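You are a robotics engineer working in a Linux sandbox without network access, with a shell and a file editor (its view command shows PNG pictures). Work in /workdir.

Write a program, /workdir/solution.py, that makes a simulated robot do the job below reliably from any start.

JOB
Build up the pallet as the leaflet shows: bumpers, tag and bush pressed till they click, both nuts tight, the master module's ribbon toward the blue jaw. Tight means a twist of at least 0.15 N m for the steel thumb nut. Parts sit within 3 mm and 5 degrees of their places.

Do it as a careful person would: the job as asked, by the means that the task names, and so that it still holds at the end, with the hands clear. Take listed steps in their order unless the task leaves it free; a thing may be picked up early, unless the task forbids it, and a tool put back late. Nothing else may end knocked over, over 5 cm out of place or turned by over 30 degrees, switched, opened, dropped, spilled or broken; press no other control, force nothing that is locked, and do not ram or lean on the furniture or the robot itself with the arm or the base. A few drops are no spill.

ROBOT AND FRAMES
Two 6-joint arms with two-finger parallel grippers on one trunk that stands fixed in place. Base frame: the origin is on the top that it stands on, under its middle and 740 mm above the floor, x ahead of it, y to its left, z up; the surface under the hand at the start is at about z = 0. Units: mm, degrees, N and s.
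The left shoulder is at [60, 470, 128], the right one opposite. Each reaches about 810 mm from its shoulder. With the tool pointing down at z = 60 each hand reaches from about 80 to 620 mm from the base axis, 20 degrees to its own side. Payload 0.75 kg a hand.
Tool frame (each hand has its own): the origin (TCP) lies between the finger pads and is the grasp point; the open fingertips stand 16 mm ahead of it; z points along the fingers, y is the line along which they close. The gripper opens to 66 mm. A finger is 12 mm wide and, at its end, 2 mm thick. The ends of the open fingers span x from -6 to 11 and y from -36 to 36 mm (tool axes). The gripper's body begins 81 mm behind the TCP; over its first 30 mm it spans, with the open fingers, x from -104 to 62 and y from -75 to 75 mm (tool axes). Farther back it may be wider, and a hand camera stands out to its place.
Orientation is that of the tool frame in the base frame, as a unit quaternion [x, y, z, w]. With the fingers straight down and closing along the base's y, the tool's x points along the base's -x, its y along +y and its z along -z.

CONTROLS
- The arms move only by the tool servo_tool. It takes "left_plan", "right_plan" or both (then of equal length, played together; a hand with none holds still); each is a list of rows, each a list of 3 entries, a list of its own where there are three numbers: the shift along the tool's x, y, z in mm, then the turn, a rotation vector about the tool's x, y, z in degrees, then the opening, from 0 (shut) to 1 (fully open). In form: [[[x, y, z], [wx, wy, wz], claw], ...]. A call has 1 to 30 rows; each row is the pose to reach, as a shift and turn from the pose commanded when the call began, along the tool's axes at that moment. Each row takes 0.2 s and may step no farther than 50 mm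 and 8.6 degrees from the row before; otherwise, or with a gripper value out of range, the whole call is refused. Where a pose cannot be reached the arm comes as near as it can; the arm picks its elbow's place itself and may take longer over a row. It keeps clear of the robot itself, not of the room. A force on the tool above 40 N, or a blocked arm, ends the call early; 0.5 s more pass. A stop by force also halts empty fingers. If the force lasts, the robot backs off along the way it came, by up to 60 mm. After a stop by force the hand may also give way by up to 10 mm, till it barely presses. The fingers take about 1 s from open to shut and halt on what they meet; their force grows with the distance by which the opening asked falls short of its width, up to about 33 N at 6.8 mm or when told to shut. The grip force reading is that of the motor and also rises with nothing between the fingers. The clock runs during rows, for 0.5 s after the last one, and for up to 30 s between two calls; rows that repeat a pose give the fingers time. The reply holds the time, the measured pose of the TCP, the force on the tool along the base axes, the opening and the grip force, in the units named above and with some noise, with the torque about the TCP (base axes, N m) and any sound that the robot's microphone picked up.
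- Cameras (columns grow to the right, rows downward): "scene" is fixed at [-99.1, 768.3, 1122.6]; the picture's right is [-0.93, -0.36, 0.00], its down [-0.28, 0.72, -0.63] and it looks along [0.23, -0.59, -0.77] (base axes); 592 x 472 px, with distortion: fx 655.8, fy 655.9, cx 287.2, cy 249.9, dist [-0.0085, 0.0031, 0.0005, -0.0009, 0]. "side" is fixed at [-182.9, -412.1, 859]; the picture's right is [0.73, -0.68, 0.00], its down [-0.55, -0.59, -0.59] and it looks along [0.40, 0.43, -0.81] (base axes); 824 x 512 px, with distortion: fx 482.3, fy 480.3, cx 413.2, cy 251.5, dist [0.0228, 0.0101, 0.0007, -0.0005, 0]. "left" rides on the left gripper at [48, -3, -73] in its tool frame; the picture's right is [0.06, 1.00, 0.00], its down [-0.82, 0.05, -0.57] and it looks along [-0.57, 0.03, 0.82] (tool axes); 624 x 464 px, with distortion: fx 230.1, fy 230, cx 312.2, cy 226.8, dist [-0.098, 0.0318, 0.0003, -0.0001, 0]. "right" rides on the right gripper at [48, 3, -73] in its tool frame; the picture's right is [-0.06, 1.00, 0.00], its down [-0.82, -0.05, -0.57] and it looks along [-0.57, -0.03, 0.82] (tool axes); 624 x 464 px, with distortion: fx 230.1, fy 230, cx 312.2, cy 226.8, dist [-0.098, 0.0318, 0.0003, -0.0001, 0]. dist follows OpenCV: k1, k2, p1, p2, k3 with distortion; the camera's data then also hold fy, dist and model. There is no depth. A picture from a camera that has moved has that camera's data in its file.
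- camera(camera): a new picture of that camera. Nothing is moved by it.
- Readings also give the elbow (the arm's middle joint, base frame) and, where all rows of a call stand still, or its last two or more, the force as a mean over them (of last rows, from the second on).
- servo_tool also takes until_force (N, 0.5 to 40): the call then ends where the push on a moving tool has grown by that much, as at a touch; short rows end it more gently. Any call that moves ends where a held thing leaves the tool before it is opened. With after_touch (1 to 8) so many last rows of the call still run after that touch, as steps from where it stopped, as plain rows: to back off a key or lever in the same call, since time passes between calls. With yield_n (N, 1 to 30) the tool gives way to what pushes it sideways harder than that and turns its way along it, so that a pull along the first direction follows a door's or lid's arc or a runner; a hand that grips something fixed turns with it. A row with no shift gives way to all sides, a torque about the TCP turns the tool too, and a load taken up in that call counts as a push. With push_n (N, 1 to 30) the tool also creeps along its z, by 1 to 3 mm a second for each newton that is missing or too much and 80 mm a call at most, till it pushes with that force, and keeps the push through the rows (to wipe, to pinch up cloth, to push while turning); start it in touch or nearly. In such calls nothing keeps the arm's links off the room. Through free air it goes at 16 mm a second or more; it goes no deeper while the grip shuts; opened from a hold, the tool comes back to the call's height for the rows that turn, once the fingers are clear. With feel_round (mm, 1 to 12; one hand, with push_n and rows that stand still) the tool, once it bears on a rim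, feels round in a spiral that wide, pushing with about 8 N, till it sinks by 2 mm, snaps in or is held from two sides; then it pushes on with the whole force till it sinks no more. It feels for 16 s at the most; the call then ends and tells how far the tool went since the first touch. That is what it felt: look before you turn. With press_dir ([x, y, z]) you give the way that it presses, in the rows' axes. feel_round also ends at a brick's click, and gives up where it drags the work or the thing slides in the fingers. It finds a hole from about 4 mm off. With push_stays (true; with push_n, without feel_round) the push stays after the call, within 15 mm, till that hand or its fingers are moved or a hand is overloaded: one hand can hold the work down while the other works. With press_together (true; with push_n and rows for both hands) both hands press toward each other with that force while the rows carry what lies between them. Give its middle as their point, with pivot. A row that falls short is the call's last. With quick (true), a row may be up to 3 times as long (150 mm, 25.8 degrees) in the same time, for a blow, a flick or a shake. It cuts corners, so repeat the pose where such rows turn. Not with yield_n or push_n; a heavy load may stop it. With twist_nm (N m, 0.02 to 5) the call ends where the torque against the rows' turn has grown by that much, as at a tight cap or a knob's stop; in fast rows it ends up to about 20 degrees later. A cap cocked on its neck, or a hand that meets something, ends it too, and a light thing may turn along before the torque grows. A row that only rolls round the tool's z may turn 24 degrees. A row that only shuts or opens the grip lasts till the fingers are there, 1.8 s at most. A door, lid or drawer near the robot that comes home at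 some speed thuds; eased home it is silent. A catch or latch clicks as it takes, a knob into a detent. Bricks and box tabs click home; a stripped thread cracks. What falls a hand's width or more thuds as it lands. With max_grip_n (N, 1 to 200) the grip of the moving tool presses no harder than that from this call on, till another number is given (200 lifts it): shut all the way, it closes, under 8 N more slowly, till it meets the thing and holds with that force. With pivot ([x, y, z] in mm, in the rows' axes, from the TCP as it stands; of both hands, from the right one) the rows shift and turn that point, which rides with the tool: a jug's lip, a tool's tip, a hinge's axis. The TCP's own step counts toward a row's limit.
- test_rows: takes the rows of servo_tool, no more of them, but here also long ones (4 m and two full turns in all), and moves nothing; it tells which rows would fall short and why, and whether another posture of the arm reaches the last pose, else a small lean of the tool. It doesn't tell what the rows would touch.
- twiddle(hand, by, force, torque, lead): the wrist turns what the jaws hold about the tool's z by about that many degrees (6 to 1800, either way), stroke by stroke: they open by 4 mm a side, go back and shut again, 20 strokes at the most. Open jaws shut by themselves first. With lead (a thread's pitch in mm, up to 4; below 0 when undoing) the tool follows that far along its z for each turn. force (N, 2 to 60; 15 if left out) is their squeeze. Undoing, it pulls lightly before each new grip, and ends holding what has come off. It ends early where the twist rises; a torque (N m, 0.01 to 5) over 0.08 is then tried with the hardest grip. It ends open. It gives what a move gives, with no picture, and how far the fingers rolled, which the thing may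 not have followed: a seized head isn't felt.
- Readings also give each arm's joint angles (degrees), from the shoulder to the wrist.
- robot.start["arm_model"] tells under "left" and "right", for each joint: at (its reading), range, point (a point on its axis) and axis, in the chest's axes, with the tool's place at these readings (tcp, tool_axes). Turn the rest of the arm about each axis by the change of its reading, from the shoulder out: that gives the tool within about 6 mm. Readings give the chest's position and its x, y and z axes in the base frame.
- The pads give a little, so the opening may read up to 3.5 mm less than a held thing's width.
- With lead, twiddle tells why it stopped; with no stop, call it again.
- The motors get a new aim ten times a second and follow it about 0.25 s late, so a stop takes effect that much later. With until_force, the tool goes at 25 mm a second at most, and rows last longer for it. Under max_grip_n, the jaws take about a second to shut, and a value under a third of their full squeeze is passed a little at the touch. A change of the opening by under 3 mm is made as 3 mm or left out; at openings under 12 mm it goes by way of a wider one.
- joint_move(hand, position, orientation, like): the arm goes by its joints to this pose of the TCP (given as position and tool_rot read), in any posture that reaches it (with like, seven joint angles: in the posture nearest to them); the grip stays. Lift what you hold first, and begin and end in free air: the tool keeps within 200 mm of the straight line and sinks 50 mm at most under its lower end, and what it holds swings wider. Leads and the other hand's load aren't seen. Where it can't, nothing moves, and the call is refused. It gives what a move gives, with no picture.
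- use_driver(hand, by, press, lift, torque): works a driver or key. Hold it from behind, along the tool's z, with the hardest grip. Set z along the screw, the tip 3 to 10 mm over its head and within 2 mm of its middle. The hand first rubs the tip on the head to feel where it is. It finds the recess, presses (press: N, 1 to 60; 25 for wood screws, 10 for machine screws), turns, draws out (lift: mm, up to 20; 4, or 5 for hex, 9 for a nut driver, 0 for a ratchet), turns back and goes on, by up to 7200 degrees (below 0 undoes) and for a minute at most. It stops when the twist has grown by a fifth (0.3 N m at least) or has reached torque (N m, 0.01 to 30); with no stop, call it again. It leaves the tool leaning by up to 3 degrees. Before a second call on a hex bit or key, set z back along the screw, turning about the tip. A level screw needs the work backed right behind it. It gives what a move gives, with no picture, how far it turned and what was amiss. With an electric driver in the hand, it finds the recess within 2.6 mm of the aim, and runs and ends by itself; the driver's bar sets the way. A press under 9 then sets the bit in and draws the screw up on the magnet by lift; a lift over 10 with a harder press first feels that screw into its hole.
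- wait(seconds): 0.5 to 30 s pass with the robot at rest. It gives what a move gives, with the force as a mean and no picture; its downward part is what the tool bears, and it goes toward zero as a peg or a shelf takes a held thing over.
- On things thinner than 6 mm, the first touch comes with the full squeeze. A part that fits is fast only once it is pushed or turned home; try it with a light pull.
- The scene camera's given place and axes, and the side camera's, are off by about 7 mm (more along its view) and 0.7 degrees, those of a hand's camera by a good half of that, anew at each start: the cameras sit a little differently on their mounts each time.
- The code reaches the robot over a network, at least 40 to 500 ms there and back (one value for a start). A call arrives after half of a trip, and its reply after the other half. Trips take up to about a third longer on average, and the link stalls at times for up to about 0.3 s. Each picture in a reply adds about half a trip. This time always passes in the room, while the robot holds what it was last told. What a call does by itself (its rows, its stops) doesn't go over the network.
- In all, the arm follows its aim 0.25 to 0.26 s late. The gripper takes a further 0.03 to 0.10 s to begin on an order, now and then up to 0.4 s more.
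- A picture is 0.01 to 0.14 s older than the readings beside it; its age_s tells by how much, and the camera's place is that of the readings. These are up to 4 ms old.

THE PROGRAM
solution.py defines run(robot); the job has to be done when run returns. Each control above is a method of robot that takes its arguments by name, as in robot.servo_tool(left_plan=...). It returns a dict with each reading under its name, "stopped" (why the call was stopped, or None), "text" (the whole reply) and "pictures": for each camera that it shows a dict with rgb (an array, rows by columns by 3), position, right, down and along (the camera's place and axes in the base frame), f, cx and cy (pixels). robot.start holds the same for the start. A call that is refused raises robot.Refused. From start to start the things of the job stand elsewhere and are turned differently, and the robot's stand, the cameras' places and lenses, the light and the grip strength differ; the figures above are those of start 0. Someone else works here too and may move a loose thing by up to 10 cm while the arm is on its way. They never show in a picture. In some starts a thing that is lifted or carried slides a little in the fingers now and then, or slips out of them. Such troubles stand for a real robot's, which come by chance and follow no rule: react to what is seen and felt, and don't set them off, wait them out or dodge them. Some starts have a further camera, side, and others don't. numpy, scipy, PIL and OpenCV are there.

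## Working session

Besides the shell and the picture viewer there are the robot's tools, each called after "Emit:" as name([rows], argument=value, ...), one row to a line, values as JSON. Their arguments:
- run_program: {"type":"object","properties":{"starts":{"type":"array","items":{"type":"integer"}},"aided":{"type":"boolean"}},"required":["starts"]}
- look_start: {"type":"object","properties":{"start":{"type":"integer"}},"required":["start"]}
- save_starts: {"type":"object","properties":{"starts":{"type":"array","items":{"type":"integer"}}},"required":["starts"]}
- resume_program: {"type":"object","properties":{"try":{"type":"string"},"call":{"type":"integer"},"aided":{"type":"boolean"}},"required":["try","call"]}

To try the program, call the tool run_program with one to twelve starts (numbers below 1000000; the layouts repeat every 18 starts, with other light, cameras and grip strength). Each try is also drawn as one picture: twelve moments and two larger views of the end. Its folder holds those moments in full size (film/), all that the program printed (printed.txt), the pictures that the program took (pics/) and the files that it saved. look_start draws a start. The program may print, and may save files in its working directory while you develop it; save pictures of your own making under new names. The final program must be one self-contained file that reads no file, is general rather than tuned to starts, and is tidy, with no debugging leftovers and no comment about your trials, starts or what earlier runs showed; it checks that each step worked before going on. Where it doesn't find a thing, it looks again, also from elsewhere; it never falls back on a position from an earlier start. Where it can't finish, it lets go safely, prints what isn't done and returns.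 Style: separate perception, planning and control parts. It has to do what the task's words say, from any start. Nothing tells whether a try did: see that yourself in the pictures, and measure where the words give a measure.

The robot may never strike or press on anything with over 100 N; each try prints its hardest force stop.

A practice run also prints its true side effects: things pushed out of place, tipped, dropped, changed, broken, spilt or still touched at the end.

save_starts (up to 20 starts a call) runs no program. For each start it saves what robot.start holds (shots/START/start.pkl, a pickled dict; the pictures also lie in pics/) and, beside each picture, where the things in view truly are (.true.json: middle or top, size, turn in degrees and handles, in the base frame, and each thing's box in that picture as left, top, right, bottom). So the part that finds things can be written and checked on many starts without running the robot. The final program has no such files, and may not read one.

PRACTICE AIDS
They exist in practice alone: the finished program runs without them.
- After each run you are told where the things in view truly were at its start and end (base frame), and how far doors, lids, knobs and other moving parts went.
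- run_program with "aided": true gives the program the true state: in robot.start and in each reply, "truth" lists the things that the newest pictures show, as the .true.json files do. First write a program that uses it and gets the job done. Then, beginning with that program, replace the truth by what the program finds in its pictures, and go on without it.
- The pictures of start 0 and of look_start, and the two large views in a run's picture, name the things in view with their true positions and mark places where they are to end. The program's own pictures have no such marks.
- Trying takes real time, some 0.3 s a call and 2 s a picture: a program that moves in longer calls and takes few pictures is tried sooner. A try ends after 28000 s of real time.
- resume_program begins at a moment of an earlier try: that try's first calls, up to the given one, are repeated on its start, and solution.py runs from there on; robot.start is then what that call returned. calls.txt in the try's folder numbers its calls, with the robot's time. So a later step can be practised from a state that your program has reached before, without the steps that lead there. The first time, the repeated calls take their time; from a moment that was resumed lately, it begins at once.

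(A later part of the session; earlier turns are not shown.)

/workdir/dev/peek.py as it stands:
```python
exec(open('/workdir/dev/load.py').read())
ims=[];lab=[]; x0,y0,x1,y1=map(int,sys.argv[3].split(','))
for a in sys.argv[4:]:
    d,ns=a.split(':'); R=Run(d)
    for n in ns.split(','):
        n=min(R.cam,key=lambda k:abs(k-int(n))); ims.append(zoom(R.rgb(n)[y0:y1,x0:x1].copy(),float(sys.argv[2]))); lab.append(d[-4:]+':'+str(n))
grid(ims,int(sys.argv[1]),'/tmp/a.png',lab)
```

```bash
cd /workdir; cat src/47_workplace.py
```

```text
# ======================================================================================
# Perception: what is known of the workplace
# ======================================================================================

class Workplace:
    """The pallet with what is mounted on it, the loose parts, and where the table is bare."""

    BARE_CENTRE, BARE_RADIUS, BARE_PITCH = np.array([260.0, 0.0]), 240, 4.0
    LEAFLET_GAP = 170.0     # the leaflet stands at least this far behind the pallet's middle

    def __init__(self, calibration):
        self.calibration = calibration
        self.base_shape = pallet_shape()
        self.mounted = {}       # the pose of each step's part in the pallet's axes
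        self.loose = []
        self.homes = []         # the parts as they stood at first
        self.pallet_known = True
        self.upset = set()      # the names of the kinds of which a part may have toppled
        self.refused = []       # sides and tool poses that have proved bad
        cells = int(2 * self.BARE_RADIUS / self.BARE_PITCH)
        self.bare = np.zeros((cells, cells), bool)

    @property
    def pallet(self):
        return self.calibration.pallet

    def seat(self, step):
        if step.host is None:
            return self.pallet @ step.seat
        return self.pallet @ self.mounted[step.host] @ inverse(step.host.seat) @ step.seat

    def mounted_things(self, *but):
        return [(step.kind.shape, self.pallet @ placed)
                for step, placed in self.mounted.items() if step not in but]

    def things(self, but=None):
        return ([(self.base_shape, self.pallet)] + self.mounted_things()
                + [(part.kind.shape, part.pose) for part in self.loose if part is not but])

    def over_pallet(self, position, margin=0.0):
        return np.abs(carry(inverse(self.pallet), position)[:2]).max() < 80 + margin

    def within_work(self, position):
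        return position[0] < self.pallet[0, 3] + self.LEAFLET_GAP

    def top_along(self, start, end, radius):
        """The height of the highest thing within the radius of a level way."""
        posts = [(part.position, part.kind.radius, part.top) for part in self.loose]
        posts += [((self.pallet @ placed)[:3, 3], step.kind.radius, placed[2, 3] + step.kind.height)
                  for step, placed in self.mounted.items()]
        posts += [(self.pallet[:3, 3], 115, 23)]
        posts += [(carry(self.pallet, (x, 0, 0)), 5, 50) for x in (-58, 58)]
        way, top = end[:2] - start[:2], TRAY_RIM
        for position, size, height in posts:
            share = np.clip((position[:2] - start[:2]) @ way / (way @ way + 1e-6), 0, 1)
            if norm(start[:2] + share * way - position[:2]) < radius + size:
                top = max(top, height)
        return top

    # ---- the pallet and what is on it

    def see_pallet(self, view, extra=()):
        """Follows the pallet, which slides when it is pushed; tells whether it was seen."""
        for slide in (0.7, 5.0):
            self.calibration.loosen(slide)
            if view.sight_pallet(self.base_shape, self.mounted_things() + list(extra)):
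                self.pallet_known = True
                return True
        self.pallet_known = False
        return False

    def find_pallet_anew(self, view):
        """Looks all over a picture for the pallet with what is mounted on it."""
        assembly = pallet_shape()
        for step, placed in self.mounted.items():
            assembly.add(step.kind.shape, placed)
        fit = find_pallet(view, assembly)
        if fit:
            self.calibration.loosen(5.0)
            self.calibration.expect_pallet(fit.placed)
        return bool(fit) and self.see_pallet(view)

    def see_host(self, view, step, extra=()):
        """Measures where the part that carries a step's seat lies within its play."""
        host = step.host
        fit = view.fit(host.kind.shape, self.pallet @ self.mounted[host],
                       variances(0.5, 0.5, 0.2, 0.1, 0.1, 0.5 if host.kind.period else 0.1),
                       self.mounted_things(host) + list(extra))
        trace("host", fit.support, fit.count, twist_between(self.pallet @ host.seat, fit.placed))  #dev
        if fit.support > host.kind.least and fit.count > 30:
            self.mount(host, fit.placed)

    def mount(self, step, placed):
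        local = inverse(self.pallet) @ placed
        yaw = wrap(yaw_of(local), step.kind.period) if step.kind.period else 0.0
        self.mounted[step] = flat_pose(*local[:2, 3], step.seat[2, 3], yaw)

    def see_at_seat(self, view, step, height):
        """The step's part as it is seen at about this height over its seat, or None."""
        kind, things = step.kind, [(self.base_shape, self.pallet)] + self.mounted_things(step)
        spin = 2.0 if kind.period else 0.1
        guess = pose((0, 0, height)) @ self.seat(step)
        close, wide = (view.fit(kind.shape, guess, spread, things)
                       for spread in (variances(0.8, 0.8, 1.2, 1.5, 1.5, spin),
                                      variances(3, 3, 4, 9, 9, 2 * spin)))
        trace("at seat", [(f.support, f.count, twist_between(self.seat(step), f.placed)) for f in (close, wide)])  #dev
        fit = wide if wide.support > max(close.support + 0.15, kind.least + 0.1) else close
        coloured = any(view.has_colours(kind, placed, True) for placed in (fit.placed, guess))
        if fit.support > (0.65 * kind.least if coloured else 0.8):
            return Part(kind, fit.placed, fit.spread, fit.support)
        return None

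    # ---- loose parts

    def parts_of(self, kind):
        return [part for part in self.loose if part.kind.name == kind.name]

    def see_parts(self, view, kinds):
        """Notes the parts of these kinds that lie about; returns them."""
        found = [part for part in find_parts(view, kinds) if not self.over_pallet(part.position)
                 and self.within_work(part.position)]
        for old in self.loose:
            rivals = [part for part in found if overlap(part, old) and part.kind is not old.kind]
            if rivals:      # the earlier sighting has to stand up to this picture, too
                fit = view.fit(old.kind.shape, old.pose, variances(2, 2, 2, 0.7, 0.7, 1))
                old.support = (old.support + fit.support) / 2
                found = [part for part in found if part not in rivals or part.merit > old.merit]
        self.loose = found + [old for old in self.loose
                              if not any(overlap(part, old) for part in found)]
        trace("found", [(p.kind.name[-6:], p.support) for p in found])  #dev
        return found

    def see_plate(self, view):
        """Looks for the nest plate, which may have fallen askew, even onto the pallet."""
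        others = [part for part in self.loose if part.kind is not PLATE]
        found = [find_plate(view, dot, self.mounted_things())
                 for dot in dots_in(view) if self.within_work(dot)]
        found = [part for part in found if part] or self.see_parts(view, [PLATE])
        self.loose = others + sorted(found, key=lambda part: part.support)[-1:]

    def see_on_pallet(self, views, kind):
        """Looks for a part that has fallen onto the pallet or onto what is mounted there.
        One view doesn't tell its height, so it has to suit two of them."""
        found, things = [], self.mounted_things()
        slip = variances(1, 1, 1, 1, 1, 1 if kind.period else 0.1)
        for view, floor in itertools.product(views, np.arange(DECK, 66, 7)):
            for lead in find_parts(view, [kind], floor, self.pallet[:3, 3], 100, 6):
                for other in set(views) - {view}:
                    fit = other.fit(kind.shape, lead.pose, lead.spread + slip, things)
                    if fit.support > kind.least and other.has_colours(kind, fit.placed):
                        found.append(Part(kind, fit.placed, fit.spread,
                                          view.support(kind.shape, fit.placed, things)))
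        found = [part for part in found if part.support > 0.85 * kind.least
                 and self.over_pallet(part.position) and self.vacant(part.position, kind)]
        trace("on pallet", kind.name, [(p.position, tilt_of(p.pose), p.support) for p in found])  #dev
        self.loose += sorted(found, key=lambda part: part.support)[-1:]

    def vacant(self, place, kind):
        """Whether no known part is where the middle of one that stood at this place would be."""
        return clearance([place + (0, 0, kind.height / 2)], self.things()[1:]) > 4

    def floor_at(self, place):
        """The height of what a part that has fallen at this place would lie on."""
        if not self.over_pallet(place):
            return TRAY
        for step, placed in self.mounted.items():
            x, y, _ = np.abs(carry(inverse(self.pallet @ placed), place))
            if step.kind is PLATE and x < PLATE.length / 2 and y < PLATE.breadth / 2:
                return placed[2, 3] + PLATE.face
        return DECK

    def suspects(self, view, kind):
        """Places where the view shows what may be a part of this kind that isn't known yet."""
        def unexplained(place):
            return (self.within_work(place) and self.floor_at(place) == place[2]
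                    and self.vacant(place, kind))

        def distance(place):
            return norm(place[:2] - view.tool[:2, 3])

        yield from filter(unexplained, [np.r_[part.position[:2], TRAY]
                                        for part in find_parts(view, [kind])])
        for floor in (TRAY, DECK, DECK + PILLAR.height + PLATE.face):
            places = [place for place in busy_places(view, kind, floor)
                      if unexplained(place) and distance(place) < 130
                      and view.hue_share(kind, place + (0, 0, kind.height / 2)) > 0.1]
            for place in sorted(places[:8], key=distance)[:4]:
                part = self.identify([view], kind, place)
                if part:
                    yield np.r_[part.position[:2], floor]

    def identify(self, views, kind, place):
        near = [thing for thing in self.things() if clearance([place], [thing]) < 35]
        part = identify(views, kind, place, near, (0,) + kind.falls, 1)
        if part is None and len(views) > 1:     # it may be propped against something
            part = identify(views, kind, place, near, (20, 65, 115, 135, 155), 7)
        return part if part and self.vacant(part.position, kind) else None

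    def see_again(self, view, part, just_seen=False):
        """Refines a part's pose; tells whether the part is still there."""
        kind, slip = part.kind, 1.0 if just_seen else 4.0
        spread = part.spread + variances(slip, slip, slip / 2, slip / 6, slip / 6,
                                         slip / 2 if kind.period else 0.1)
        fit = view.fit(kind.shape, part.pose, spread, self.things(part))
        trace("again", kind.name, fit.support, fit.count, twist_between(part.pose, fit.placed))  #dev
        if fit.support < 0.72 and not part.askew:
            rivals = find_parts(view, [kind], part.position[2], part.position, kind.radius + 25)
            if any(rival.support > fit.support + 0.1 and overlap(rival, part)
                   and norm(rival.position[:2] - fit.placed[:2, 3]) > 2 for rival in rivals):
                return False
        coloured = view.has_colours(kind, fit.placed, True)
        if fit.support > (0.38 if part.toppled else 0.9 * kind.least if coloured else 0.8):
            part.pose, part.spread, part.support = fit.placed, fit.spread, fit.support
            return True
        return just_seen and fit.support > 0.55 * kind.least

    def see_held(self, view, held):
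        """Measures how a part lies in the fingers; tells whether it is seen there."""
        kind, things = held.kind, self.mounted_things()
        if held.support:
            support = view.support(kind.shape, view.tool @ held.pose, things)
            trace("still", support, held.support)  #dev
            if support > 0.78 * held.support:
                return True
        spin = 0.7 if kind.period else 0.1
        close, wide = (view.fit(kind.shape, view.tool @ held.squared(), spread, things)
                       for spread in (variances(0.9, 0.4, 0.9, 0.8, 2.5, spin),
                                      variances(3, 0.5, 3, 1.2, 10, spin)))
        fit = wide if wide.support > max(close.support + 0.06, kind.least) else close
        trace("held", [close.support, wide.support], fit.count, twist_between(view.tool @ held.meant, fit.placed))  #dev
        if fit.support < 0.7 * kind.least:
            return False
        held.pose, held.support = inverse(view.tool) @ fit.placed, fit.support
        return True

    def free_places(self, part):
        """Places and yaws that have room for this part, because parts were taken from there."""
        kind, others = part.kind, [other for other in self.loose if other is not part]
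        if kind.period and not part.toppled:
            return [(home.position, yaw_of(home.pose) + flip) for home in self.homes
                    if home.kind is kind for flip in (0, 180)]
        return [(home.position, yaw) for home in self.homes for yaw in range(0, 360, 30)
                if all(norm((home.position - other.position)[:2])
                       > other.kind.radius + kind.radius + 20 for other in others)]

    # ---- the bare table

    def see_table(self, views):
        """Marks the cells that show the colour of the table behind the pallet."""
        tops = [TopView(view, 0, self.BARE_PITCH, self.BARE_CENTRE, self.BARE_RADIUS)
                for view in views]
        for top in tops:
            rows, columns = np.nonzero(top.valid)
            places = top.place(rows[:, None], columns[:, None])
            colours = top.image[top.valid]
            tints = colours / (colours.sum(1, keepdims=True) + 1)
            x, y = (places - self.pallet[:2, 3]).T
            beside = (np.abs(x) > 120) & (np.abs(x) < 160) & (np.abs(y) < 70)
            if beside.sum() > 40:
                alike = np.linalg.norm(tints - np.median(tints[beside], axis=0), axis=1) < 0.035
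                alike &= colours.sum(1) > 0.65 * np.median(colours[beside].sum(1))
                self.bare[self._cells(places[alike])] = True

    def _cells(self, places):
        cells = np.rint((places - self.BARE_CENTRE + self.BARE_RADIUS) / self.BARE_PITCH)
        cells = cells.astype(int).clip(0, len(self.bare) - 1)
        return cells[..., 1], cells[..., 0]

    def room_at(self, places, but=None):
        """How far the table is bare round these places."""
        bare = cv2.medianBlur(self.bare.astype(np.uint8), 3)
        room = cv2.distanceTransform(np.pad(bare[1:-1, 1:-1], 1), cv2.DIST_L2, 5)
        room = room[self._cells(places)] * self.BARE_PITCH
        for part in self.loose:
            if part is not but:
                room = np.minimum(room, np.linalg.norm(places - part.position[:2], axis=-1)
                                  - part.kind.radius)
        return room
```

```bash
cd /workdir; ls runs/052_start168/pics | head -60 | tr '\n' ' '; grep -n "loose\|found (" runs/052_start168/trace.txt | head -8 | cut -c1-700; OMP_NUM_THREADS=1 python3 dev/peek.py 3 1 0,0,624,464 052_start168:354,432,436,430,434,438
```

```text
000_left.json 000_left.png 000_right.json 000_right.png 000_scene.json 000_scene.png 000_side.json 000_side.png 004_left.json 004_left.png 006_left.json 006_left.png 009_left.json 009_left.png 013_left.json 013_left.png 017_left.json 017_left.png 020_left.json 020_left.png 023_left.json 023_left.png 026_left.json 026_left.png 029_left.json 029_left.png 033_right.json 033_right.png 036_right.json 036_right.png 038_right.json 038_right.png 042_right.json 042_right.png 044_right.json 044_right.png 047_right.json 047_right.png 049_right.json 049_right.png 052_right.json 052_right.png 055_right.json 055_right.png 059_left.json 059_left.png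 061_left.json 061_left.png 069_left.json 069_left.png 072_left.json 072_left.png 085_left.json 085_left.png 088_left.json 088_left.png 090_left.json 090_left.png 098_left.json 098_left.png 2:15 found (( plate 0.59) (mb nut 0.84) (pillar 0.77) (sleeve 0.74))
3:17 found (( plate 0.85) (bumper 0.89) (bumper 0.77) (ta tag 0.76) (pillar 0.76) (mb nut 0.62))
4:19 found (( plate 0.82) (bumper 0.93) (bumper 0.75) (ta tag 0.72) (mb nut 0.64) (pillar 0.64))
5:21 found (( plate 0.77) (bumper 0.81) (pillar 0.83) (bumper 0.72) (mb nut 0.63) (sleeve 0.73))
8:35 found ((insert 0.72) ( block 0.82) (mb nut 0.73) (module 0.61))
9:37 found (( block 0.81) (target 0.68) (e bush 0.72) (bumper 0.70) (mb nut 0.62) (bumper 0.63))
10:39 found ((insert 0.77) ( block 0.82) (target 0.75) (mb nut 0.71) (e bush 0.72) (bumper 0.64) (pillar 0.54))
11:41 found ((insert 0.69) ( block 0.73) (mb nut 0.76) (module 0.59))
```

```bash
cd /workdir; cat src/45_views.py; cat src/30_edges.py
```

```text
# ======================================================================================
# Perception: finding things in the picture of a hand's camera
# ======================================================================================

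class View:
    """A hand camera's picture and where it was taken from."""

    def __init__(self, picture, calibration, side, angles, opening):
        self.picture, self.calibration = picture, calibration
        self.side, self.angles = side, angles
        self.fingers = gripper_shape(opening)

    @property
    def tool(self):
        return self.calibration.tool(self.side, self.angles)

    @property
    def camera(self):
        return self.calibration.camera(self.side, self.angles)

    def in_the_way(self, things):
        """The fingers and the given (shape, pose) pairs, as a Fit takes them."""
        back = inverse(self.camera)
        return [(self.fingers, inverse(self.calibration.mount(self.side)), 1.0)] + [
            (shape, back @ placed, 1.2) for shape, placed in things]

    def fit(self, shape, guess, spread, things=()):
        """A Fit for a guess in the base frame; its result in that frame is `placed`."""
        fit = Fit(self.picture, shape, inverse(self.camera) @ guess, spread,
                  self.in_the_way(things))
        fit.placed = self.camera @ fit.pose
        return fit

    def support(self, shape, placed, things=()):
        """How well the picture bears out a shape at just this pose."""
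        return Outline(self.picture, shape, inverse(self.camera) @ placed,
                       self.in_the_way(things), 3).support()

    def sight_fingers(self):
        """Corrects the camera's mount by the fingers."""
        fit = Fit(self.picture, self.fingers, *self.calibration.expectation(self.side, None))
        if fit.support > 0.5:
            self.calibration.add(self.side, None, fit)

    def sight_pallet(self, shape, things=()):
        """Corrects the calibration by the pallet; tells whether it was where expected."""
        fit = Fit(self.picture, shape, *self.calibration.expectation(self.side, self.angles),
                  self.in_the_way(things))
        seen = fit.support > 0.5 and fit.support * fit.count > 30
        if not seen or fit.surprise > 3: trace("pallet", self.side, fit.support, fit.count, fit.count and fit.surprise)  #dev
        if seen:
            self.calibration.add(self.side, self.angles, fit)
        return seen

    def seek_pallet(self, shape):
        """The same for a calibration that may still be far off."""
        fit = find_pallet(self, shape)
        if fit:
            self.calibration.add(self.side, self.angles, fit)
        return bool(fit)

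    def shows(self, points):
        """The pixels of points in the base frame, and whether the fingers leave them free."""
        seen = carry(inverse(self.camera), points)
        pixels = self.picture.project(seen)
        free = (seen[:, 2] > 0.5 * np.hypot(seen[:, 0], seen[:, 1])) & self.picture.inside(pixels)
        mount = self.calibration.mount(self.side)
        free[free] = ~self.fingers.hides(carry(mount, seen[free]), mount[:3, 3], 2.0)
        return pixels, free

    def has_colours(self, kind, placed, hidden_counts=False):
        """Whether a part of this kind at this pose would explain the colours seen there."""
        def borne_out(paint):
            pixels, free = self.shows(carry(placed, paint.spots))
            if free.mean() < 0.7:
                return hidden_counts
            free &= ~kind.shape.hides(paint.spots + (0, 0, 1.2), eye, 0.0)
            return free.sum() < 4 or paint.suits(
                np.median(self.picture.colours(pixels[None, free])[0], axis=0))

        eye = (inverse(placed) @ self.camera)[:3, 3]
        return all(borne_out(paint) for paint in kind.paints)

    def hue_share(self, kind, middle):
        """How much of the picture about this point has the colour of such a part."""
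        spots = np.vstack([ring(*middle, share * kind.radius) for share in (0.2, 0.45, 0.7)])
        pixels, free = self.shows(spots)
        return float(np.mean(kind.paints[0].suits(self.picture.colours(pixels[None])[0]) & free))


class TopView:
    """A view redrawn from above, true to scale on a level plane. Columns run along the
    base's x and rows along its y."""

    def __init__(self, view, height, pitch, centre=None, radius=300):
        eye = view.camera[:3, 3]
        if centre is None:
            centre, radius = eye[:2], min(radius, 1.25 * (eye[2] - height))
        self.pitch, self.corner = pitch, np.asarray(centre[:2]) - radius
        knots = np.linspace(0, 2 * radius, 81)
        x, y = np.meshgrid(self.corner[0] + knots, self.corner[1] + knots)
        pixels, free = view.shows(np.c_[x.ravel(), y.ravel(), np.full(x.size, height)])
        table = np.c_[pixels, free].reshape(81, 81, 3).astype(np.float32)
        at = np.arange(0, 2 * radius, pitch, dtype=np.float32) * np.float32(40 / radius)
        table = cv2.remap(table, *np.meshgrid(at, at), cv2.INTER_LINEAR)
        column, row, columns, rows = cv2.boundingRect((table[:, :, 2] > 0.6).astype(np.uint8))
        table = table[row:row + max(rows, 1), column:column + max(columns, 1)]
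        self.corner = self.place(row, column)
        self.valid = table[:, :, 2] > 0.6
        self.image = view.picture.colours(table[:, :, :2])

    def place(self, row, column):
        return self.corner + self.pitch * np.hstack([column, row])


def peaks_of(score, apart, most):
    """Rows and columns of the highest local maxima."""
    crest = cv2.dilate(score, np.ones((2 * apart + 1, 2 * apart + 1), np.uint8))
    rows, columns = np.nonzero((score == crest) & (score > 0))
    order = np.argsort(-score[rows, columns])[:most]
    return list(zip(rows[order], columns[order]))


def find_pallet(view, shape):
    """Looks for a dark square of the pallet's size and returns the best Fit there, if any."""
    top = TopView(view, DECK, 4.0, view.camera[:3, 3], 360)
    valid = top.valid.astype(np.float32)
    shade = np.log(top.image.max(2).clip(20, None))
    dark = np.tanh(4 * (np.percentile(shade[top.valid], 65) - 0.4 - shade)) * valid
    offsets = np.stack(np.meshgrid(*[np.arange(-36, 37) * top.pitch] * 2), axis=2)
    yaws, scores = np.arange(0, 90, 5), []
    for yaw in yaws:
        reach = np.abs(offsets @ turn((0, 0, yaw))[:2, :2]).max(2)
        pattern = np.select([reach < 80, reach < 104], [1, -1], 0).astype(np.float32)
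        scores.append(cv2.filter2D(dark, -1, pattern, borderType=cv2.BORDER_CONSTANT))
    scores = np.array(scores, np.float32)
    for row, column in peaks_of(scores.max(0), 15, 2):
        yaw = yaws[scores[:, row, column].argmax()]
        fits = [view.fit(shape, flat_pose(*top.place(row, column), 0, yaw + quarter),
                         variances(6, 6, 8, 3.5, 3.5, 2.5)) for quarter in (0, 90, 180, 270)]
        fits = [view.fit(shape, fit.placed, variances(2, 2, 3, 1.5, 1.5, 1)) for fit in fits]
        best = max(fits, key=lambda fit: fit.support)
        if best.count * (best.support - 0.45) > 45:
            return best
    return None


def face_pattern(kind, yaw, pitch):
    """The edge field of a part's face as seen from above."""
    points, tangents, _ = kind.shape.edge_points(np.array([0, 0, 1e4]), 0.5e-4 * pitch)
    on_face = np.abs(points[:, 2] - kind.face) < 2.5
    spin = turn((0, 0, yaw))[:2, :2].T
    half = int(kind.radius / pitch) + 2
    cells = np.rint(points[on_face, :2] @ spin / pitch).astype(int) + half
    pattern = np.zeros((2 * half + 1, 2 * half + 1, 2), np.float32)
    np.add.at(pattern, (cells[:, 1], cells[:, 0]), -doubled(tangents[on_face, :2] @ spin))
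    return pattern / on_face.sum()


def likely_places(view, kind, floor, centre, radius):
    """Poses at which the edges of a kind's face match the picture, the best first."""
    pitch = max(0.8, (view.camera[2, 3] - floor) / 220)
    top = TopView(view, floor + kind.face, pitch, centre, radius)
    field = edge_field(top.image, 0.9, 7.0) * top.valid[:, :, None]
    step = np.clip(170 / kind.radius, 2.5, 12)
    yaws = np.linspace(0, 180, int(180 / step), endpoint=False) if kind.period else np.zeros(1)
    best = np.zeros(top.valid.shape, np.float32)
    best_yaw = best.copy()
    for yaw in yaws:
        pattern = face_pattern(kind, yaw, pitch)
        score = sum(cv2.filter2D(field[:, :, k], -1, pattern[:, :, k]) for k in (0, 1))
        best_yaw[score > best], best = yaw, np.maximum(best, score)
    return [flat_pose(*top.place(row, column), floor, best_yaw[row, column] + flip)
            for row, column in peaks_of(best * (best > 0.12), 5, 25)
            for flip in ((0, 180) if kind.period == 360 else (0,))]


def find_parts(view, kinds, floor=TRAY, centre=None, radius=300, sway=0.7):
    """The parts of the given kinds that stand at about the floor's height, upright within
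    about `sway` degrees."""
    found = []
    for kind in kinds:
        guesses = [guess for guess in likely_places(view, kind, floor, centre, radius)
                   if view.has_colours(kind, guess)]
        for guess in guesses[:6]:
            fit = view.fit(kind.shape, guess,
                           variances(1.5, 1.5, 2.5, sway, sway, 3 if kind.period else 0.1))
            if fit.support > kind.least and fit.count > 20 and view.has_colours(kind, fit.placed):
                found.append(Part(kind, fit.placed, fit.spread, fit.support))
    return without_overlaps(found)


def busy_places(view, kind, floor):
    """Places where a patch of a part's size holds edges of all directions, the best first."""
    top = TopView(view, floor + kind.height / 2, 1.5)
    field = edge_field(top.image, 0.9, 7.0) * cv2.erode(top.valid.astype(np.uint8),
                                                        np.ones((7, 7), np.uint8))[:, :, None]
    blur = 0.7 * kind.radius / top.pitch
    score = (cv2.GaussianBlur(np.linalg.norm(field, axis=2), (0, 0), blur)
             - np.linalg.norm(cv2.GaussianBlur(field, (0, 0), blur), axis=2))
    return [np.r_[top.place(row, column), floor]
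            for row, column in peaks_of(score * (score > 0.04), int(blur), 30)]


def identify(views, kind, place, things, tilts, sway):
    """The part that explains most edges at a place, or None. It lies within about `sway`
    degrees of one of the tilts."""
    def fit(view, turned, guess, slip, spin):
        level = twist_map(inverse(guess) @ pose(carry(guess, (0, 0, kind.height / 2))))
        spin = spin if kind.period or 10 < tilt_of(guess) < 170 else 0.1
        return view.fit(turned.shape, guess,
                        level @ variances(slip, slip, 3, sway, sway, spin) @ level.T, things)

    def score(reading):
        return sum(fit.count * (fit.support - 0.3) for fit in reading[1:])

    def leads(slip):
        return sorted(((turned, fit(views[0], turned, guess, slip, 10))
                       for turned, guess in kind.ways_to_lie(place, tilts)), key=score)[-10:]

    def middle(fit):
        return carry(fit.placed, (0, 0, kind.height / 2))

    _, rough = leads(4.5)[-1]
    if rough.support < 0.42:
        return None
    place = (*middle(rough)[:2], place[2])
    turned, *fits = best = max(
        ((turned, lead, *(fit(view, turned, lead.placed, 2.5, 4) for view in views[1:]))
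         for turned, lead in leads(2.5)), key=score)
    support = float(np.mean([fit.support for fit in fits]))
    all_round = np.mean([fit.count and fit.outline.least_support() for fit in fits])
    hue = max(view.hue_share(kind, middle(fit)) for view, fit in zip(views, fits))
    trace("identify", kind.name[-6:], middle(fits[0]), tilt_of(fits[0].placed), bearing_of(fits[0].placed), turned.width, [f.count for f in fits], [f.support for f in fits], score(best) / len(views), "round", all_round, "hue", hue)  #dev
    if support < 0.45 or score(best) < 10 * len(views) or all_round < 0.35 or hue < 0.15:
        return None
    return Part(turned, fits[0].placed, fits[0].spread, support)


def dots_in(view):
    """Places, at about the pallet's height, of patches that may be the nest plate's dot."""
    picture, eye, (face, dot, _) = view.picture, view.camera[:3, 3], PLATE.paints
    mask = dot.suits(picture.smooth).astype(np.uint8)
    for (*_, width, height, area), middle in zip(*cv2.connectedComponentsWithStats(mask)[2:]):
        about = middle + ring(0, 0, 0, 0.75)[:, :2] * (width, height)
        ray = view.camera[:3, :3] @ picture.rays(middle)[0]
        if (12 < area < 1500 and area > 0.5 * width * height and ray[2] < -0.5 * norm(ray)
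                and face.suits(picture.colours(about[None])).mean() > 0.7):
            yield eye + ray * (DECK - eye[2]) / ray[2]


def slants_about(view, dot):
    """The nest plate's poses with its dot at a place whose outline suits the picture best,
    one for either way that it may be rolled."""
    origin = pose(-PLATE.paints[1].spots.mean(0))
    corners = carry(origin, [(i * PLATE.length / 2, j * PLATE.breadth / 2, PLATE.face)
                             for i, j in ((1, 1), (-1, 1), (-1, -1), (1, -1), (1, 1))])
    outline = np.linspace(corners[:-1], corners[1:], 7, axis=1).reshape(-1, 3)
    field = cv2.GaussianBlur(view.picture.edges, (0, 0), 2.5)
    for rolls in (range(-60, 1, 10), range(0, 61, 10)):
        turns = list(itertools.product(range(0, 360, 3), range(-24, 25, 6), rolls))
        rotations = Rotation.from_euler("ZYX", turns, degrees=True).as_matrix()
        points = dot + (rotations @ outline.T).transpose(0, 2, 1).reshape(-1, 3)
        pixels = view.picture.project(carry(inverse(view.camera), points)).reshape(-1, 7, 2)
        along = doubled(np.diff(pixels, axis=1).reshape(-1, 2))
        along /= np.linalg.norm(along, axis=1, keepdims=True) + 1e-9
        middles = ((pixels[:, 1:] + pixels[:, :-1]) / 2).astype(np.float32)
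        found = cv2.remap(field, middles.reshape(len(turns), -1, 2), None, cv2.INTER_LINEAR)
        merit = -(found * along.reshape(found.shape)).sum((1, 2))
        yield pose(dot, rotations[merit.argmax()]) @ origin


def find_plate(view, dot, things):
    """The nest plate at whatever slant and height, with its dot in line with a place; or None."""
    def score(fit):
        return fit.count * (fit.support - 0.45)

    eye = view.camera[:3, 3]
    fits = [view.fit(PLATE.shape, guess, variances(3, 3, 5, 5, 4, 2), things)
            for height in range(10, 80, 11)
            for guess in slants_about(view, eye + (dot - eye) * (eye[2] - height) / (eye - dot)[2])]
    best = max((view.fit(PLATE.shape, fit.placed, variances(1, 1, 3, 4, 2, 1), things)
                for fit in sorted(fits, key=score)[-3:]), key=score)
    trace("plate", best.support, best.count, best.placed[:3, 3], tilt_of(best.placed))  #dev
    if score(best) > 35 and view.has_colours(PLATE, best.placed):
        return Part(PLATE, best.placed, variances(2, 2, 3, 2, 1.5, 1), best.support)
    return None


def overlap(first, second):
    """Whether the middle of either part lies within the plan of the other."""
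    def within(part, other):
        x, y, _ = np.abs(turn((0, 0, -bearing_of(other.pose))) @ (part.position - other.position))
        return x < other.kind.length / 2 + 3 and y < other.kind.breadth / 2 + 3
    return within(first, second) or within(second, first)


def without_overlaps(parts):
    kept = []
    for part in sorted(parts, key=lambda part: -part.merit):
        if not any(overlap(part, other) for other in kept):
            kept.append(part)
    return kept


# ======================================================================================
# Perception: pictures, and fitting shapes to their edges
# ======================================================================================

def edge_field(image, blur, half_contrast=12.0):
    """The edges of a colour image as vectors at twice the angle of their normals. Their
    length nears 1 for all edges that are well above the given contrast."""
    dx, dy = (cv2.Sobel(image, cv2.CV_32F, k, 1 - k, scale=1 / 8) for k in (1, 0))
    xx, yy, xy = ((a * b).sum(2) for a, b in ((dx, dx), (dy, dy), (dx, dy)))
    field = np.dstack([xx - yy, 2 * xy]) / (xx + yy + half_contrast ** 2)[:, :, None]
    return cv2.GaussianBlur(field, (0, 0), blur)


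def doubled(normals):
    x, y = normals.T
    return np.c_[x * x - y * y, 2 * x * y]


class Picture:
    """A picture with its lens. Camera axes: x to the right, y down, z along the view."""

    def __init__(self, data):
        self.rgb = np.asarray(data["rgb"])[:, :, :3]
        self.smooth = cv2.GaussianBlur(self.rgb.astype(np.float32), (0, 0), 0.6)
        self.height, self.width = self.rgb.shape[:2]
        self.focal = np.array([data["f"], data.get("fy", data["f"])], float)
        self.centre = np.array([data["cx"], data["cy"]], float)
        self.dist = np.array(data.get("dist", np.zeros(5)), float)
        axes = np.array([data["right"], data["down"], data["along"]], float).T
        self.given = pose(data["position"], Rotation.from_matrix(axes).as_matrix())
        self.edges = edge_field(self.smooth, 0.7)

    def project(self, points):
        depth = np.maximum(points[:, 2], 1e-3)
        x, y = points[:, 0] / depth, points[:, 1] / depth
        k1, k2, p1, p2, k3 = self.dist
        r2 = x * x + y * y
        gain = 1 + np.minimum(r2, 4) * (k1 + np.minimum(r2, 4) * (k2 + np.minimum(r2, 4) * k3))
        return np.c_[x * gain + 2 * p1 * x * y + p2 * (r2 + 2 * x * x),
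                     y * gain + p1 * (r2 + 2 * y * y) + 2 * p2 * x * y] * self.focal + self.centre

    def inside(self, pixels, border=3):
        return ((pixels > border) & (pixels < (self.width - 1 - border,
                                               self.height - 1 - border))).all(1)

    def rays(self, pixels):
        lens = np.array([[self.focal[0], 0, self.centre[0]], [0, self.focal[1], self.centre[1]],
                         [0, 0, 1]])
        pixels = np.asarray(pixels, float).reshape(-1, 1, 2)
        criteria = (cv2.TERM_CRITERIA_COUNT, 30, 0)
        flat = cv2.undistortPointsIter(pixels, lens, self.dist, None, None, criteria)[:, 0]
        return np.c_[flat, np.ones(len(flat))]

    def colours(self, pixels):
        """The colours at a 2-D array of pixel places."""
        return cv2.remap(self.smooth, pixels.astype(np.float32), None, cv2.INTER_CUBIC,
                         borderMode=cv2.BORDER_REPLICATE)


class Outline:
    """The visible edge points of a shape, each with the picture's contrast across it."""

    STEP = 0.5

    def __init__(self, picture, shape, placed, others, reach, spacing=2.5):
        eye = inverse(placed)[:3, 3]
        points, tangents, numbers = shape.edge_points(eye, spacing / picture.focal[0])
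        seen = carry(placed, points)
        keep = (seen[:, 2] > 15) & picture.inside(picture.project(seen))
        keep &= ~shape.hides(points, eye, -0.12)
        for other, where, margin in others:
            back = inverse(where)
            keep[keep] = ~other.hides(carry(back, seen[keep]), back[:3, 3], margin)
        self.faint = shape.contrast
        self.points, self.numbers, seen = points[keep], numbers[keep], seen[keep]
        self.count = len(seen)
        if not self.count:
            return
        self.pixels = picture.project(seen)
        rates = np.stack([(picture.project(seen + 0.01 * axis) - self.pixels) * 100
                          for axis in placed[:3, :3].T], axis=2)
        along = np.einsum("nij,nj->ni", rates, tangents[keep])
        along /= np.linalg.norm(along, axis=1, keepdims=True) + 1e-9
        self.normals = np.c_[along[:, 1], -along[:, 0]]
        by_shift = np.einsum("ni,nij->nj", self.normals, rates)
        self.jacobian = np.c_[by_shift, np.cross(self.points, by_shift) * RAD]
        self.flow = np.concatenate([rates, np.cross(self.points[:, None], rates) * RAD], axis=2)
        self.half = int(reach / self.STEP) + 2
        offsets = np.arange(-self.half - 1, self.half + 2) * self.STEP
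        grid = self.pixels[:, None] + offsets[None, :, None] * self.normals[:, None]
        profile = sum(picture.colours(grid + s * along[:, None]) for s in (-0.9, 0, 0.9)) / 3
        self.slope = profile[:, 2:] - profile[:, :-2]
        self.contrast = np.linalg.norm(self.slope, axis=2)

    def peaks(self):
        """Offsets and strengths of the contrast's maxima; the strength is 0 elsewhere."""
        left, mid, right = self.contrast[:, :-2], self.contrast[:, 1:-1], self.contrast[:, 2:]
        found = (mid > left) & (mid >= right)
        fine = 0.5 * (left - right) / np.minimum(left - 2 * mid + right, -1e-6)
        offsets = (np.arange(1 - self.half, self.half) + np.where(found, fine, 0)) * self.STEP
        return offsets, np.where(found, mid, 0)

    def matches(self, expected, width):
        """For each point the edge that best fits its expected offset, and a weight for it."""
        offsets, strength = self.peaks()
        merit = strength * np.exp(-0.5 * ((offsets - expected[:, None]) / (1.5 * width)) ** 2)
        pick = np.arange(self.count), merit.argmax(1)
        offset, strength = offsets[pick], strength[pick]
        weight = strength ** 4 / (strength ** 4 + self.faint ** 4)
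        return offset, weight / (1 + ((offset - expected) / width) ** 2) ** 2

    def evidence(self, width):
        """Normal equations for the twist that moves the points onto their edges. Each edge
        may lie a little to one side as a whole, which is left out of the evidence."""
        offset, weight = self.matches(np.zeros(self.count), width)
        weight = weight / max(0.3, width / 2) ** 2
        J = self.jacobian
        members = (self.numbers[:, None] == np.unique(self.numbers)) * weight[:, None]
        shared = J.T @ members
        scaled = shared / (members.sum(0) + 1 / max(0.15, width / 5) ** 2)
        return (J.T @ (weight[:, None] * J) - scaled @ shared.T,
                J.T @ (weight * offset) - scaled @ (members.T @ offset))

    def support(self):
        """The share of the points that lie on an edge."""
        return float(self.matches(np.zeros(self.count), 1.0)[1].mean()) if self.count else 0.0

    def least_support(self):
        """The same among the edges of the direction that is borne out worst."""
        weight, N = self.matches(np.zeros(self.count), 1.0)[1], self.normals
        shares = np.linalg.solve(N.T @ N + np.eye(2), N.T @ (weight[:, None] * N))
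        return float(np.linalg.eigvals(shares).real.min())


class Fit:
    """The pose of a shape in the camera's axes that best suits the picture and a first guess.
    `spread` is the covariance of the guess, as a twist in the shape's axes."""

    FEWEST = 12

    def __init__(self, picture, shape, guess, spread, others=()):
        self.pose, self.spread, self.information = guess, spread, np.zeros((6, 6))
        self.support, self.count, self.outline = 0.0, 0, None
        self.surprise = 0.0  #dev
        trust = np.linalg.inv(spread)
        if not self._search(picture, shape, spread, others):
            return
        for width in (1.6, 1.0, 0.7, 0.55):
            outline = Outline(picture, shape, self.pose, others, 2 + 2 * width)
            if outline.count < self.FEWEST:
                return
            self.information, pull = outline.evidence(width)
            pull += trust @ twist_between(self.pose, guess)
            self.pose = nudged(self.pose, np.linalg.solve(self.information + trust, pull))
        self.outline = Outline(picture, shape, self.pose, others, 3)
        self.support, self.count = self.outline.support(), self.outline.count
        self.spread = np.linalg.inv(self.information + trust)
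        moved = twist_between(guess, self.pose)  #dev
        self.surprise = float(np.sqrt(moved @ trust @ moved))  #dev

    def _search(self, picture, shape, spread, others):
        """Tries many poses about the guess, in ever narrower rounds."""
        draws = np.random.default_rng(0).normal(size=(2500, 6))
        draws[0] = 0
        root = np.linalg.cholesky(spread)
        for scale in (1.2, 0.5, 0.22, 0.1):
            outline = Outline(picture, shape, self.pose, others, 1, 3.5)
            if outline.count < self.FEWEST / 2:
                return False
            wander = scale * np.sqrt(((outline.jacobian @ root) ** 2).sum(1).mean())
            if wander < 0.6:
                break
            field = cv2.GaussianBlur(picture.edges, (0, 0), max(0.3, wander / 7))
            twists = scale * draws @ root.T
            pixels = outline.pixels + (twists @ outline.flow.reshape(-1, 6).T).reshape(
                len(twists), -1, 2)
            found = cv2.remap(field, pixels.astype(np.float32), None, cv2.INTER_LINEAR)
            merit = found.reshape(len(twists), -1) @ doubled(outline.normals).ravel()
            merit *= 1 - 0.006 * scale ** 2 * (draws ** 2).sum(1)
            self.pose = nudged(self.pose, twists[merit.argmax()])
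        return True


def variances(*deviations):
    return np.diag(np.square(np.array(deviations, float)))
```

View /tmp/a.png

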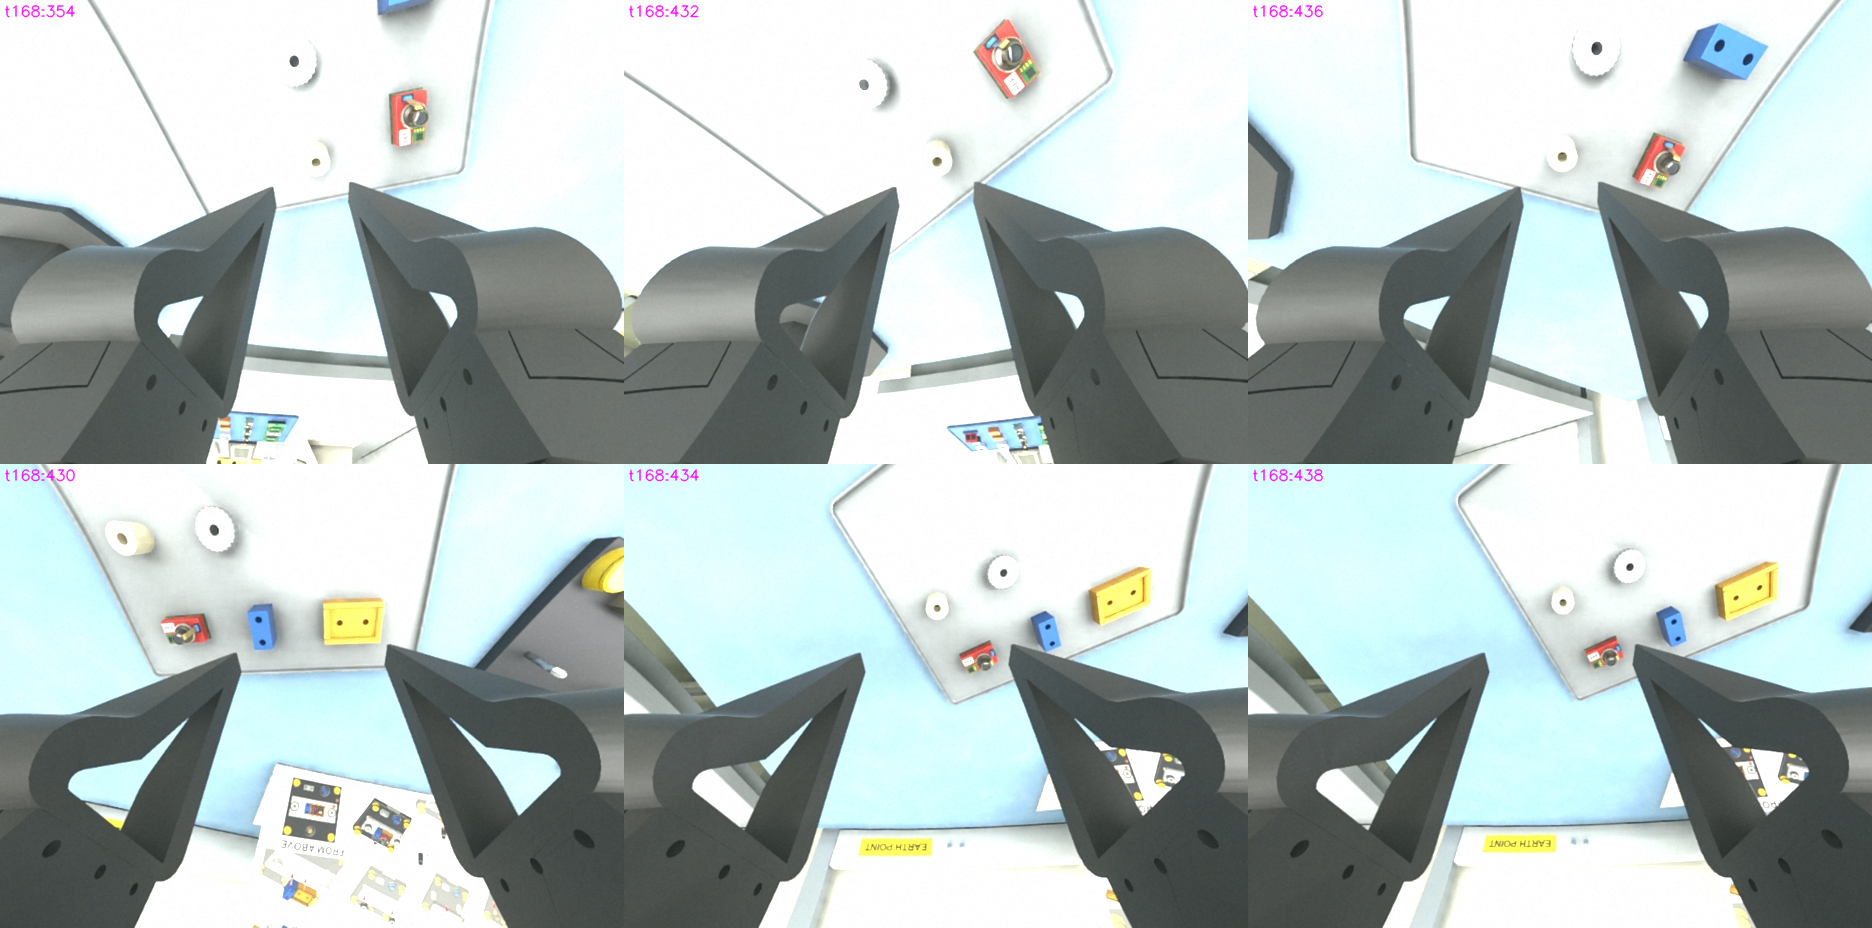

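```bash
cd /workdir; cat dev/load.py; ls -t /tmp/*.py dev/*.py | head -30; grep -n "class Shape" -A14 src/10_geometry.py
```

```text
import glob,pickle,sys,os,json,time
for f in sorted(glob.glob('/workdir/src/[0-8]*.py')): exec(compile(open(f).read(),f,'exec'))
exec(open('/workdir/dev/show.py').read())
exec(open('/workdir/dev/harness.py').read().split('import builtins')[0])
import copy
def trace(*a):
    if VERBOSE: print(' '.join(fmt(v) for v in a))
VERBOSE=False
np.set_printoptions(precision=2,suppress=True,linewidth=200)
def draw(pic,outs,f=2,crop=None):
    im=zoom(pic.rgb,f).copy()
    for o in outs:
        if o is None or not o.count: continue
        off,w=o.matches(np.zeros(o.count),0.8)
        for p,ww in zip(o.pixels,w):
            cv2.circle(im,tuple(np.round(((p+.5)*f-.5)*8).astype(int)),7,(0,255,0) if ww>.4 else (255,0,0),-1,cv2.LINE_AA,3)
    if crop is not None: im=im[int(crop[1]*f):int(crop[3]*f),int(crop[0]*f):int(crop[2]*f)]
    return im
class Run:
    def __init__(s,d):
        s.d=d; p='/workdir/runs/'+d
        s.log=pickle.load(open(p+'/log.pkl','rb')); s.states=pickle.load(open(p+'/states.pkl','rb'))
        cams=[e for e in s.log if e['call']=='camera']
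        fs=sorted([f for f in glob.glob(p+'/pics/*.png') if not os.path.basename(f).startswith('000_')],key=lambda f:int(os.path.basename(f).split('_')[0]))[-len(cams):]
        s.cam={e['n']:(e,f) for e,f in zip(cams,fs)}
        s.lines=[(int(l.split()[0]),l.rstrip()) for l in open(p+'/trace.txt') if l[0].isdigit()]
    def rgb(s,n): return cv2.imread(s.cam[n][1])[:,:,::-1].copy()
    def builder(s,n):
        if not s.states:
            b=Run('026_start18').builder(0); b.workplace.loose=[]
            for i,e in enumerate(s.log):
                if e['call']=='camera' and i and s.log[i-1]['call']!='camera':
                    r=s.log[i-1]['reply']; sd=e['side']; d=e['reply']['pictures'][sd]
                    given=pose(d['position'],Rotation.from_matrix(np.array([d['right'],d['down'],d['along']],float).T).as_matrix())
                    b.calibration.mounts[sd]=inverse(pose(r[sd+'_position'],Rotation.from_quat(r[sd+'_tool_rot']).as_matrix()))@given
            return b
        ks=[k for k in s.states if k<n] or [min(s.states)]
        return load_state(zlib.decompress(s.states[max(ks)]),None)
    def view(s,n,b=None,after=False):
        """view, builder; calibration values as before (or after) that picture"""
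        e=s.cam[n][0]; b=b or s.builder(n); b.calibration.values=e['cal'].copy()
        if after:
            nxt=[k for k in s.cam if k>n]
            if nxt: b.calibration.values=s.cam[min(nxt)][0]['cal'].copy()
        b.calibration.loosen(0)
        return View(Picture(dict(e['reply']['pictures'][e['side']],rgb=s.rgb(n))),b.calibration,e['side'],e['angles'],e['width']),b
    def truth(s,n): return things(s.cam[n][0]['reply'])
class Refused(Exception): pass
/tmp/v15.py
/tmp/e1.py
/tmp/v14.py
/tmp/v13.py
/tmp/v12.py
/tmp/v11.py
/tmp/v10.py
/tmp/v9.py
/tmp/v8.py
/tmp/v7.py
/tmp/v6.py
/tmp/v5.py
dev/exp_way.py
dev/exp_falls.py
/tmp/v4.py
/tmp/v3.py
/tmp/v2.py
/tmp/v1.py
/tmp/e2.py
/tmp/t12.py
/tmp/t11.py
/tmp/t10.py
/tmp/t9.py
/tmp/t8.py
/tmp/t7.py
/tmp/t6.py
/tmp/t5.py
/tmp/t4.py
/tmp/t3.py
/tmp/t2.py
101:class Shape:
102-    """A rigid thing: the edges that a camera can see of it and the solids that hide things.
103-    Its edges count from about the given contrast on."""
104-
105-    def __init__(self, contrast=9.0):
106-        self.contrast = contrast
107-        self.lines, self.circles, self.flanks = [], [], []
108-        self.drums, self.hulls = [], []
109-
110-    def line(self, a, b):
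111-        self.lines.append((np.array(a, float), np.array(b, float)))
112-        return self
113-
114-    def circle(self, x, y, z, radius):
115-        self.circles.append((x, y, z, radius))
```

```bash
cd /workdir; cat /tmp/v13.py; echo ------; cat /tmp/v14.py; echo -----; cat /tmp/v12.py; grep -n "def things" -A14 dev/harness.py
```

```text
exec(open('/workdir/dev/load.py').read())
import re
rows=[]
for d in sorted(glob.glob('/workdir/runs/05[01]_start*')+glob.glob('/workdir/runs/04[5689]_start*')):
    d=os.path.basename(d)
    try: R=Run(d)
    except Exception as e: continue
    for n,l in R.lines:
        m=re.match(r'\d+ again (.*?) (0\.\d+|1\.00) ',l)
        if not m or float(m.group(2))<0.55 or n not in R.cam: continue
        kind=[k for k in KINDS if k.name==m.group(1)][0]
        v,b=R.view(n); ps=[p for p in b.workplace.parts_of(kind) if not p.askew]
        if not ps: continue
        p=min(ps,key=lambda p:norm(p.position[:2]-v.tool[:2,3]))
        f=v.fit(kind.shape,p.pose,p.spread+variances(4,4,2,.7,.7,2 if kind.period else .1))
        if f.support<0.55: continue
        eye=(inverse(f.placed)@v.camera)[:3,3]
        for i,paint in enumerate(kind.paints):
            pixels,free=v.shows(carry(f.placed,paint.spots))
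            if free.mean()<0.7: continue
            free&=~kind.shape.hides(paint.spots+(0,0,1.2),eye,0.0)
            if free.sum()<4: continue
            rows.append((d,n,kind.name,i,np.median(v.picture.colours(pixels[None,free])[0],axis=0)))
pickle.dump(rows,open('/tmp/colrows.pkl','wb')); print(len(rows))
------
exec(open('/workdir/dev/load.py').read())
rows=pickle.load(open('/tmp/colrows.pkl','rb'))
for kind in KINDS:
    for i,paint in enumerate(kind.paints):
        C=np.array([r[4] for r in rows if r[2]==kind.name and r[3]==i]); N=[r[:2] for r in rows if r[2]==kind.name and r[3]==i]
        if not len(C): continue
        t=C.sum(1); M=np.c_[(C[:,0]-C[:,2])/t,(C[:,1]-(C[:,0]+C[:,2])/2)/t,t/3]
        ok=paint.suits(C)
        print('%-16s %d n=%d clipped %d fail %d'%(kind.name,i,len(C),(C.max(1)>250).sum(),(~ok).sum()),' '.join('%.3f..%.3f (%g..%g)'%(M[:,k].min(),M[:,k].max(),*paint.ranges[k]) for k in range(3)))
        for k in np.nonzero(~ok)[0][:5]: print('       ',N[k],C[k].round(),M[k].round(3))
-----
exec(open('/workdir/dev/load.py').read())
R=Run('051_start168')
def measures(view,kind,placed):
    out=[]
    for paint in kind.paints:
        pixels,free=view.shows(carry(placed,paint.spots)); c=np.median(view.picture.colours(pixels[None,free])[0],axis=0)
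        r,g,b=c; t=c.sum(); out.append((c,(r-b)/t,(g-(r+b)/2)/t,t/3,paint.suits(c)))
    return out
for n in (720,723,748,751):
    v,b=R.view(n); p=R.builder(722).workplace.parts_of(INSERT)[0]
    f=v.fit(INSERT.shape,p.pose,variances(3,3,2,1,1,2)); print(n,f.support,measures(v,INSERT,f.placed))
16:def things(r):
17-    t = r.get('truth') or []
18-    return t['things'] if isinstance(t, dict) else t
19-class Logged:
20-    def __init__(s, robot, n=0):
21-        s.r = robot; s.start = robot.start; s.Refused = robot.Refused; s.log = []; s.lines = []; s.n = n; s.truth = []
22-    def __getattr__(s, name):
23-        f = getattr(s.r, name)
24-        def g(**k):
25-            s.n += 1
26-            r = f(**k); light = dict(r)
27-            light['pictures'] = {c: {a: b for a, b in p.items() if a != 'rgb'} for c, p in (r.get('pictures') or {}).items()}
28-            s.log.append(dict(n=s.n, call=name, args=k, reply=light))
29-            if name == 'camera': s.truth = things(r)
30-            e = {a: b for a, b in extra_keys(r).items() if (a != 'heard' or 'snap' not in str(b)) and not a.startswith(('stops so','stopped in'))}
```

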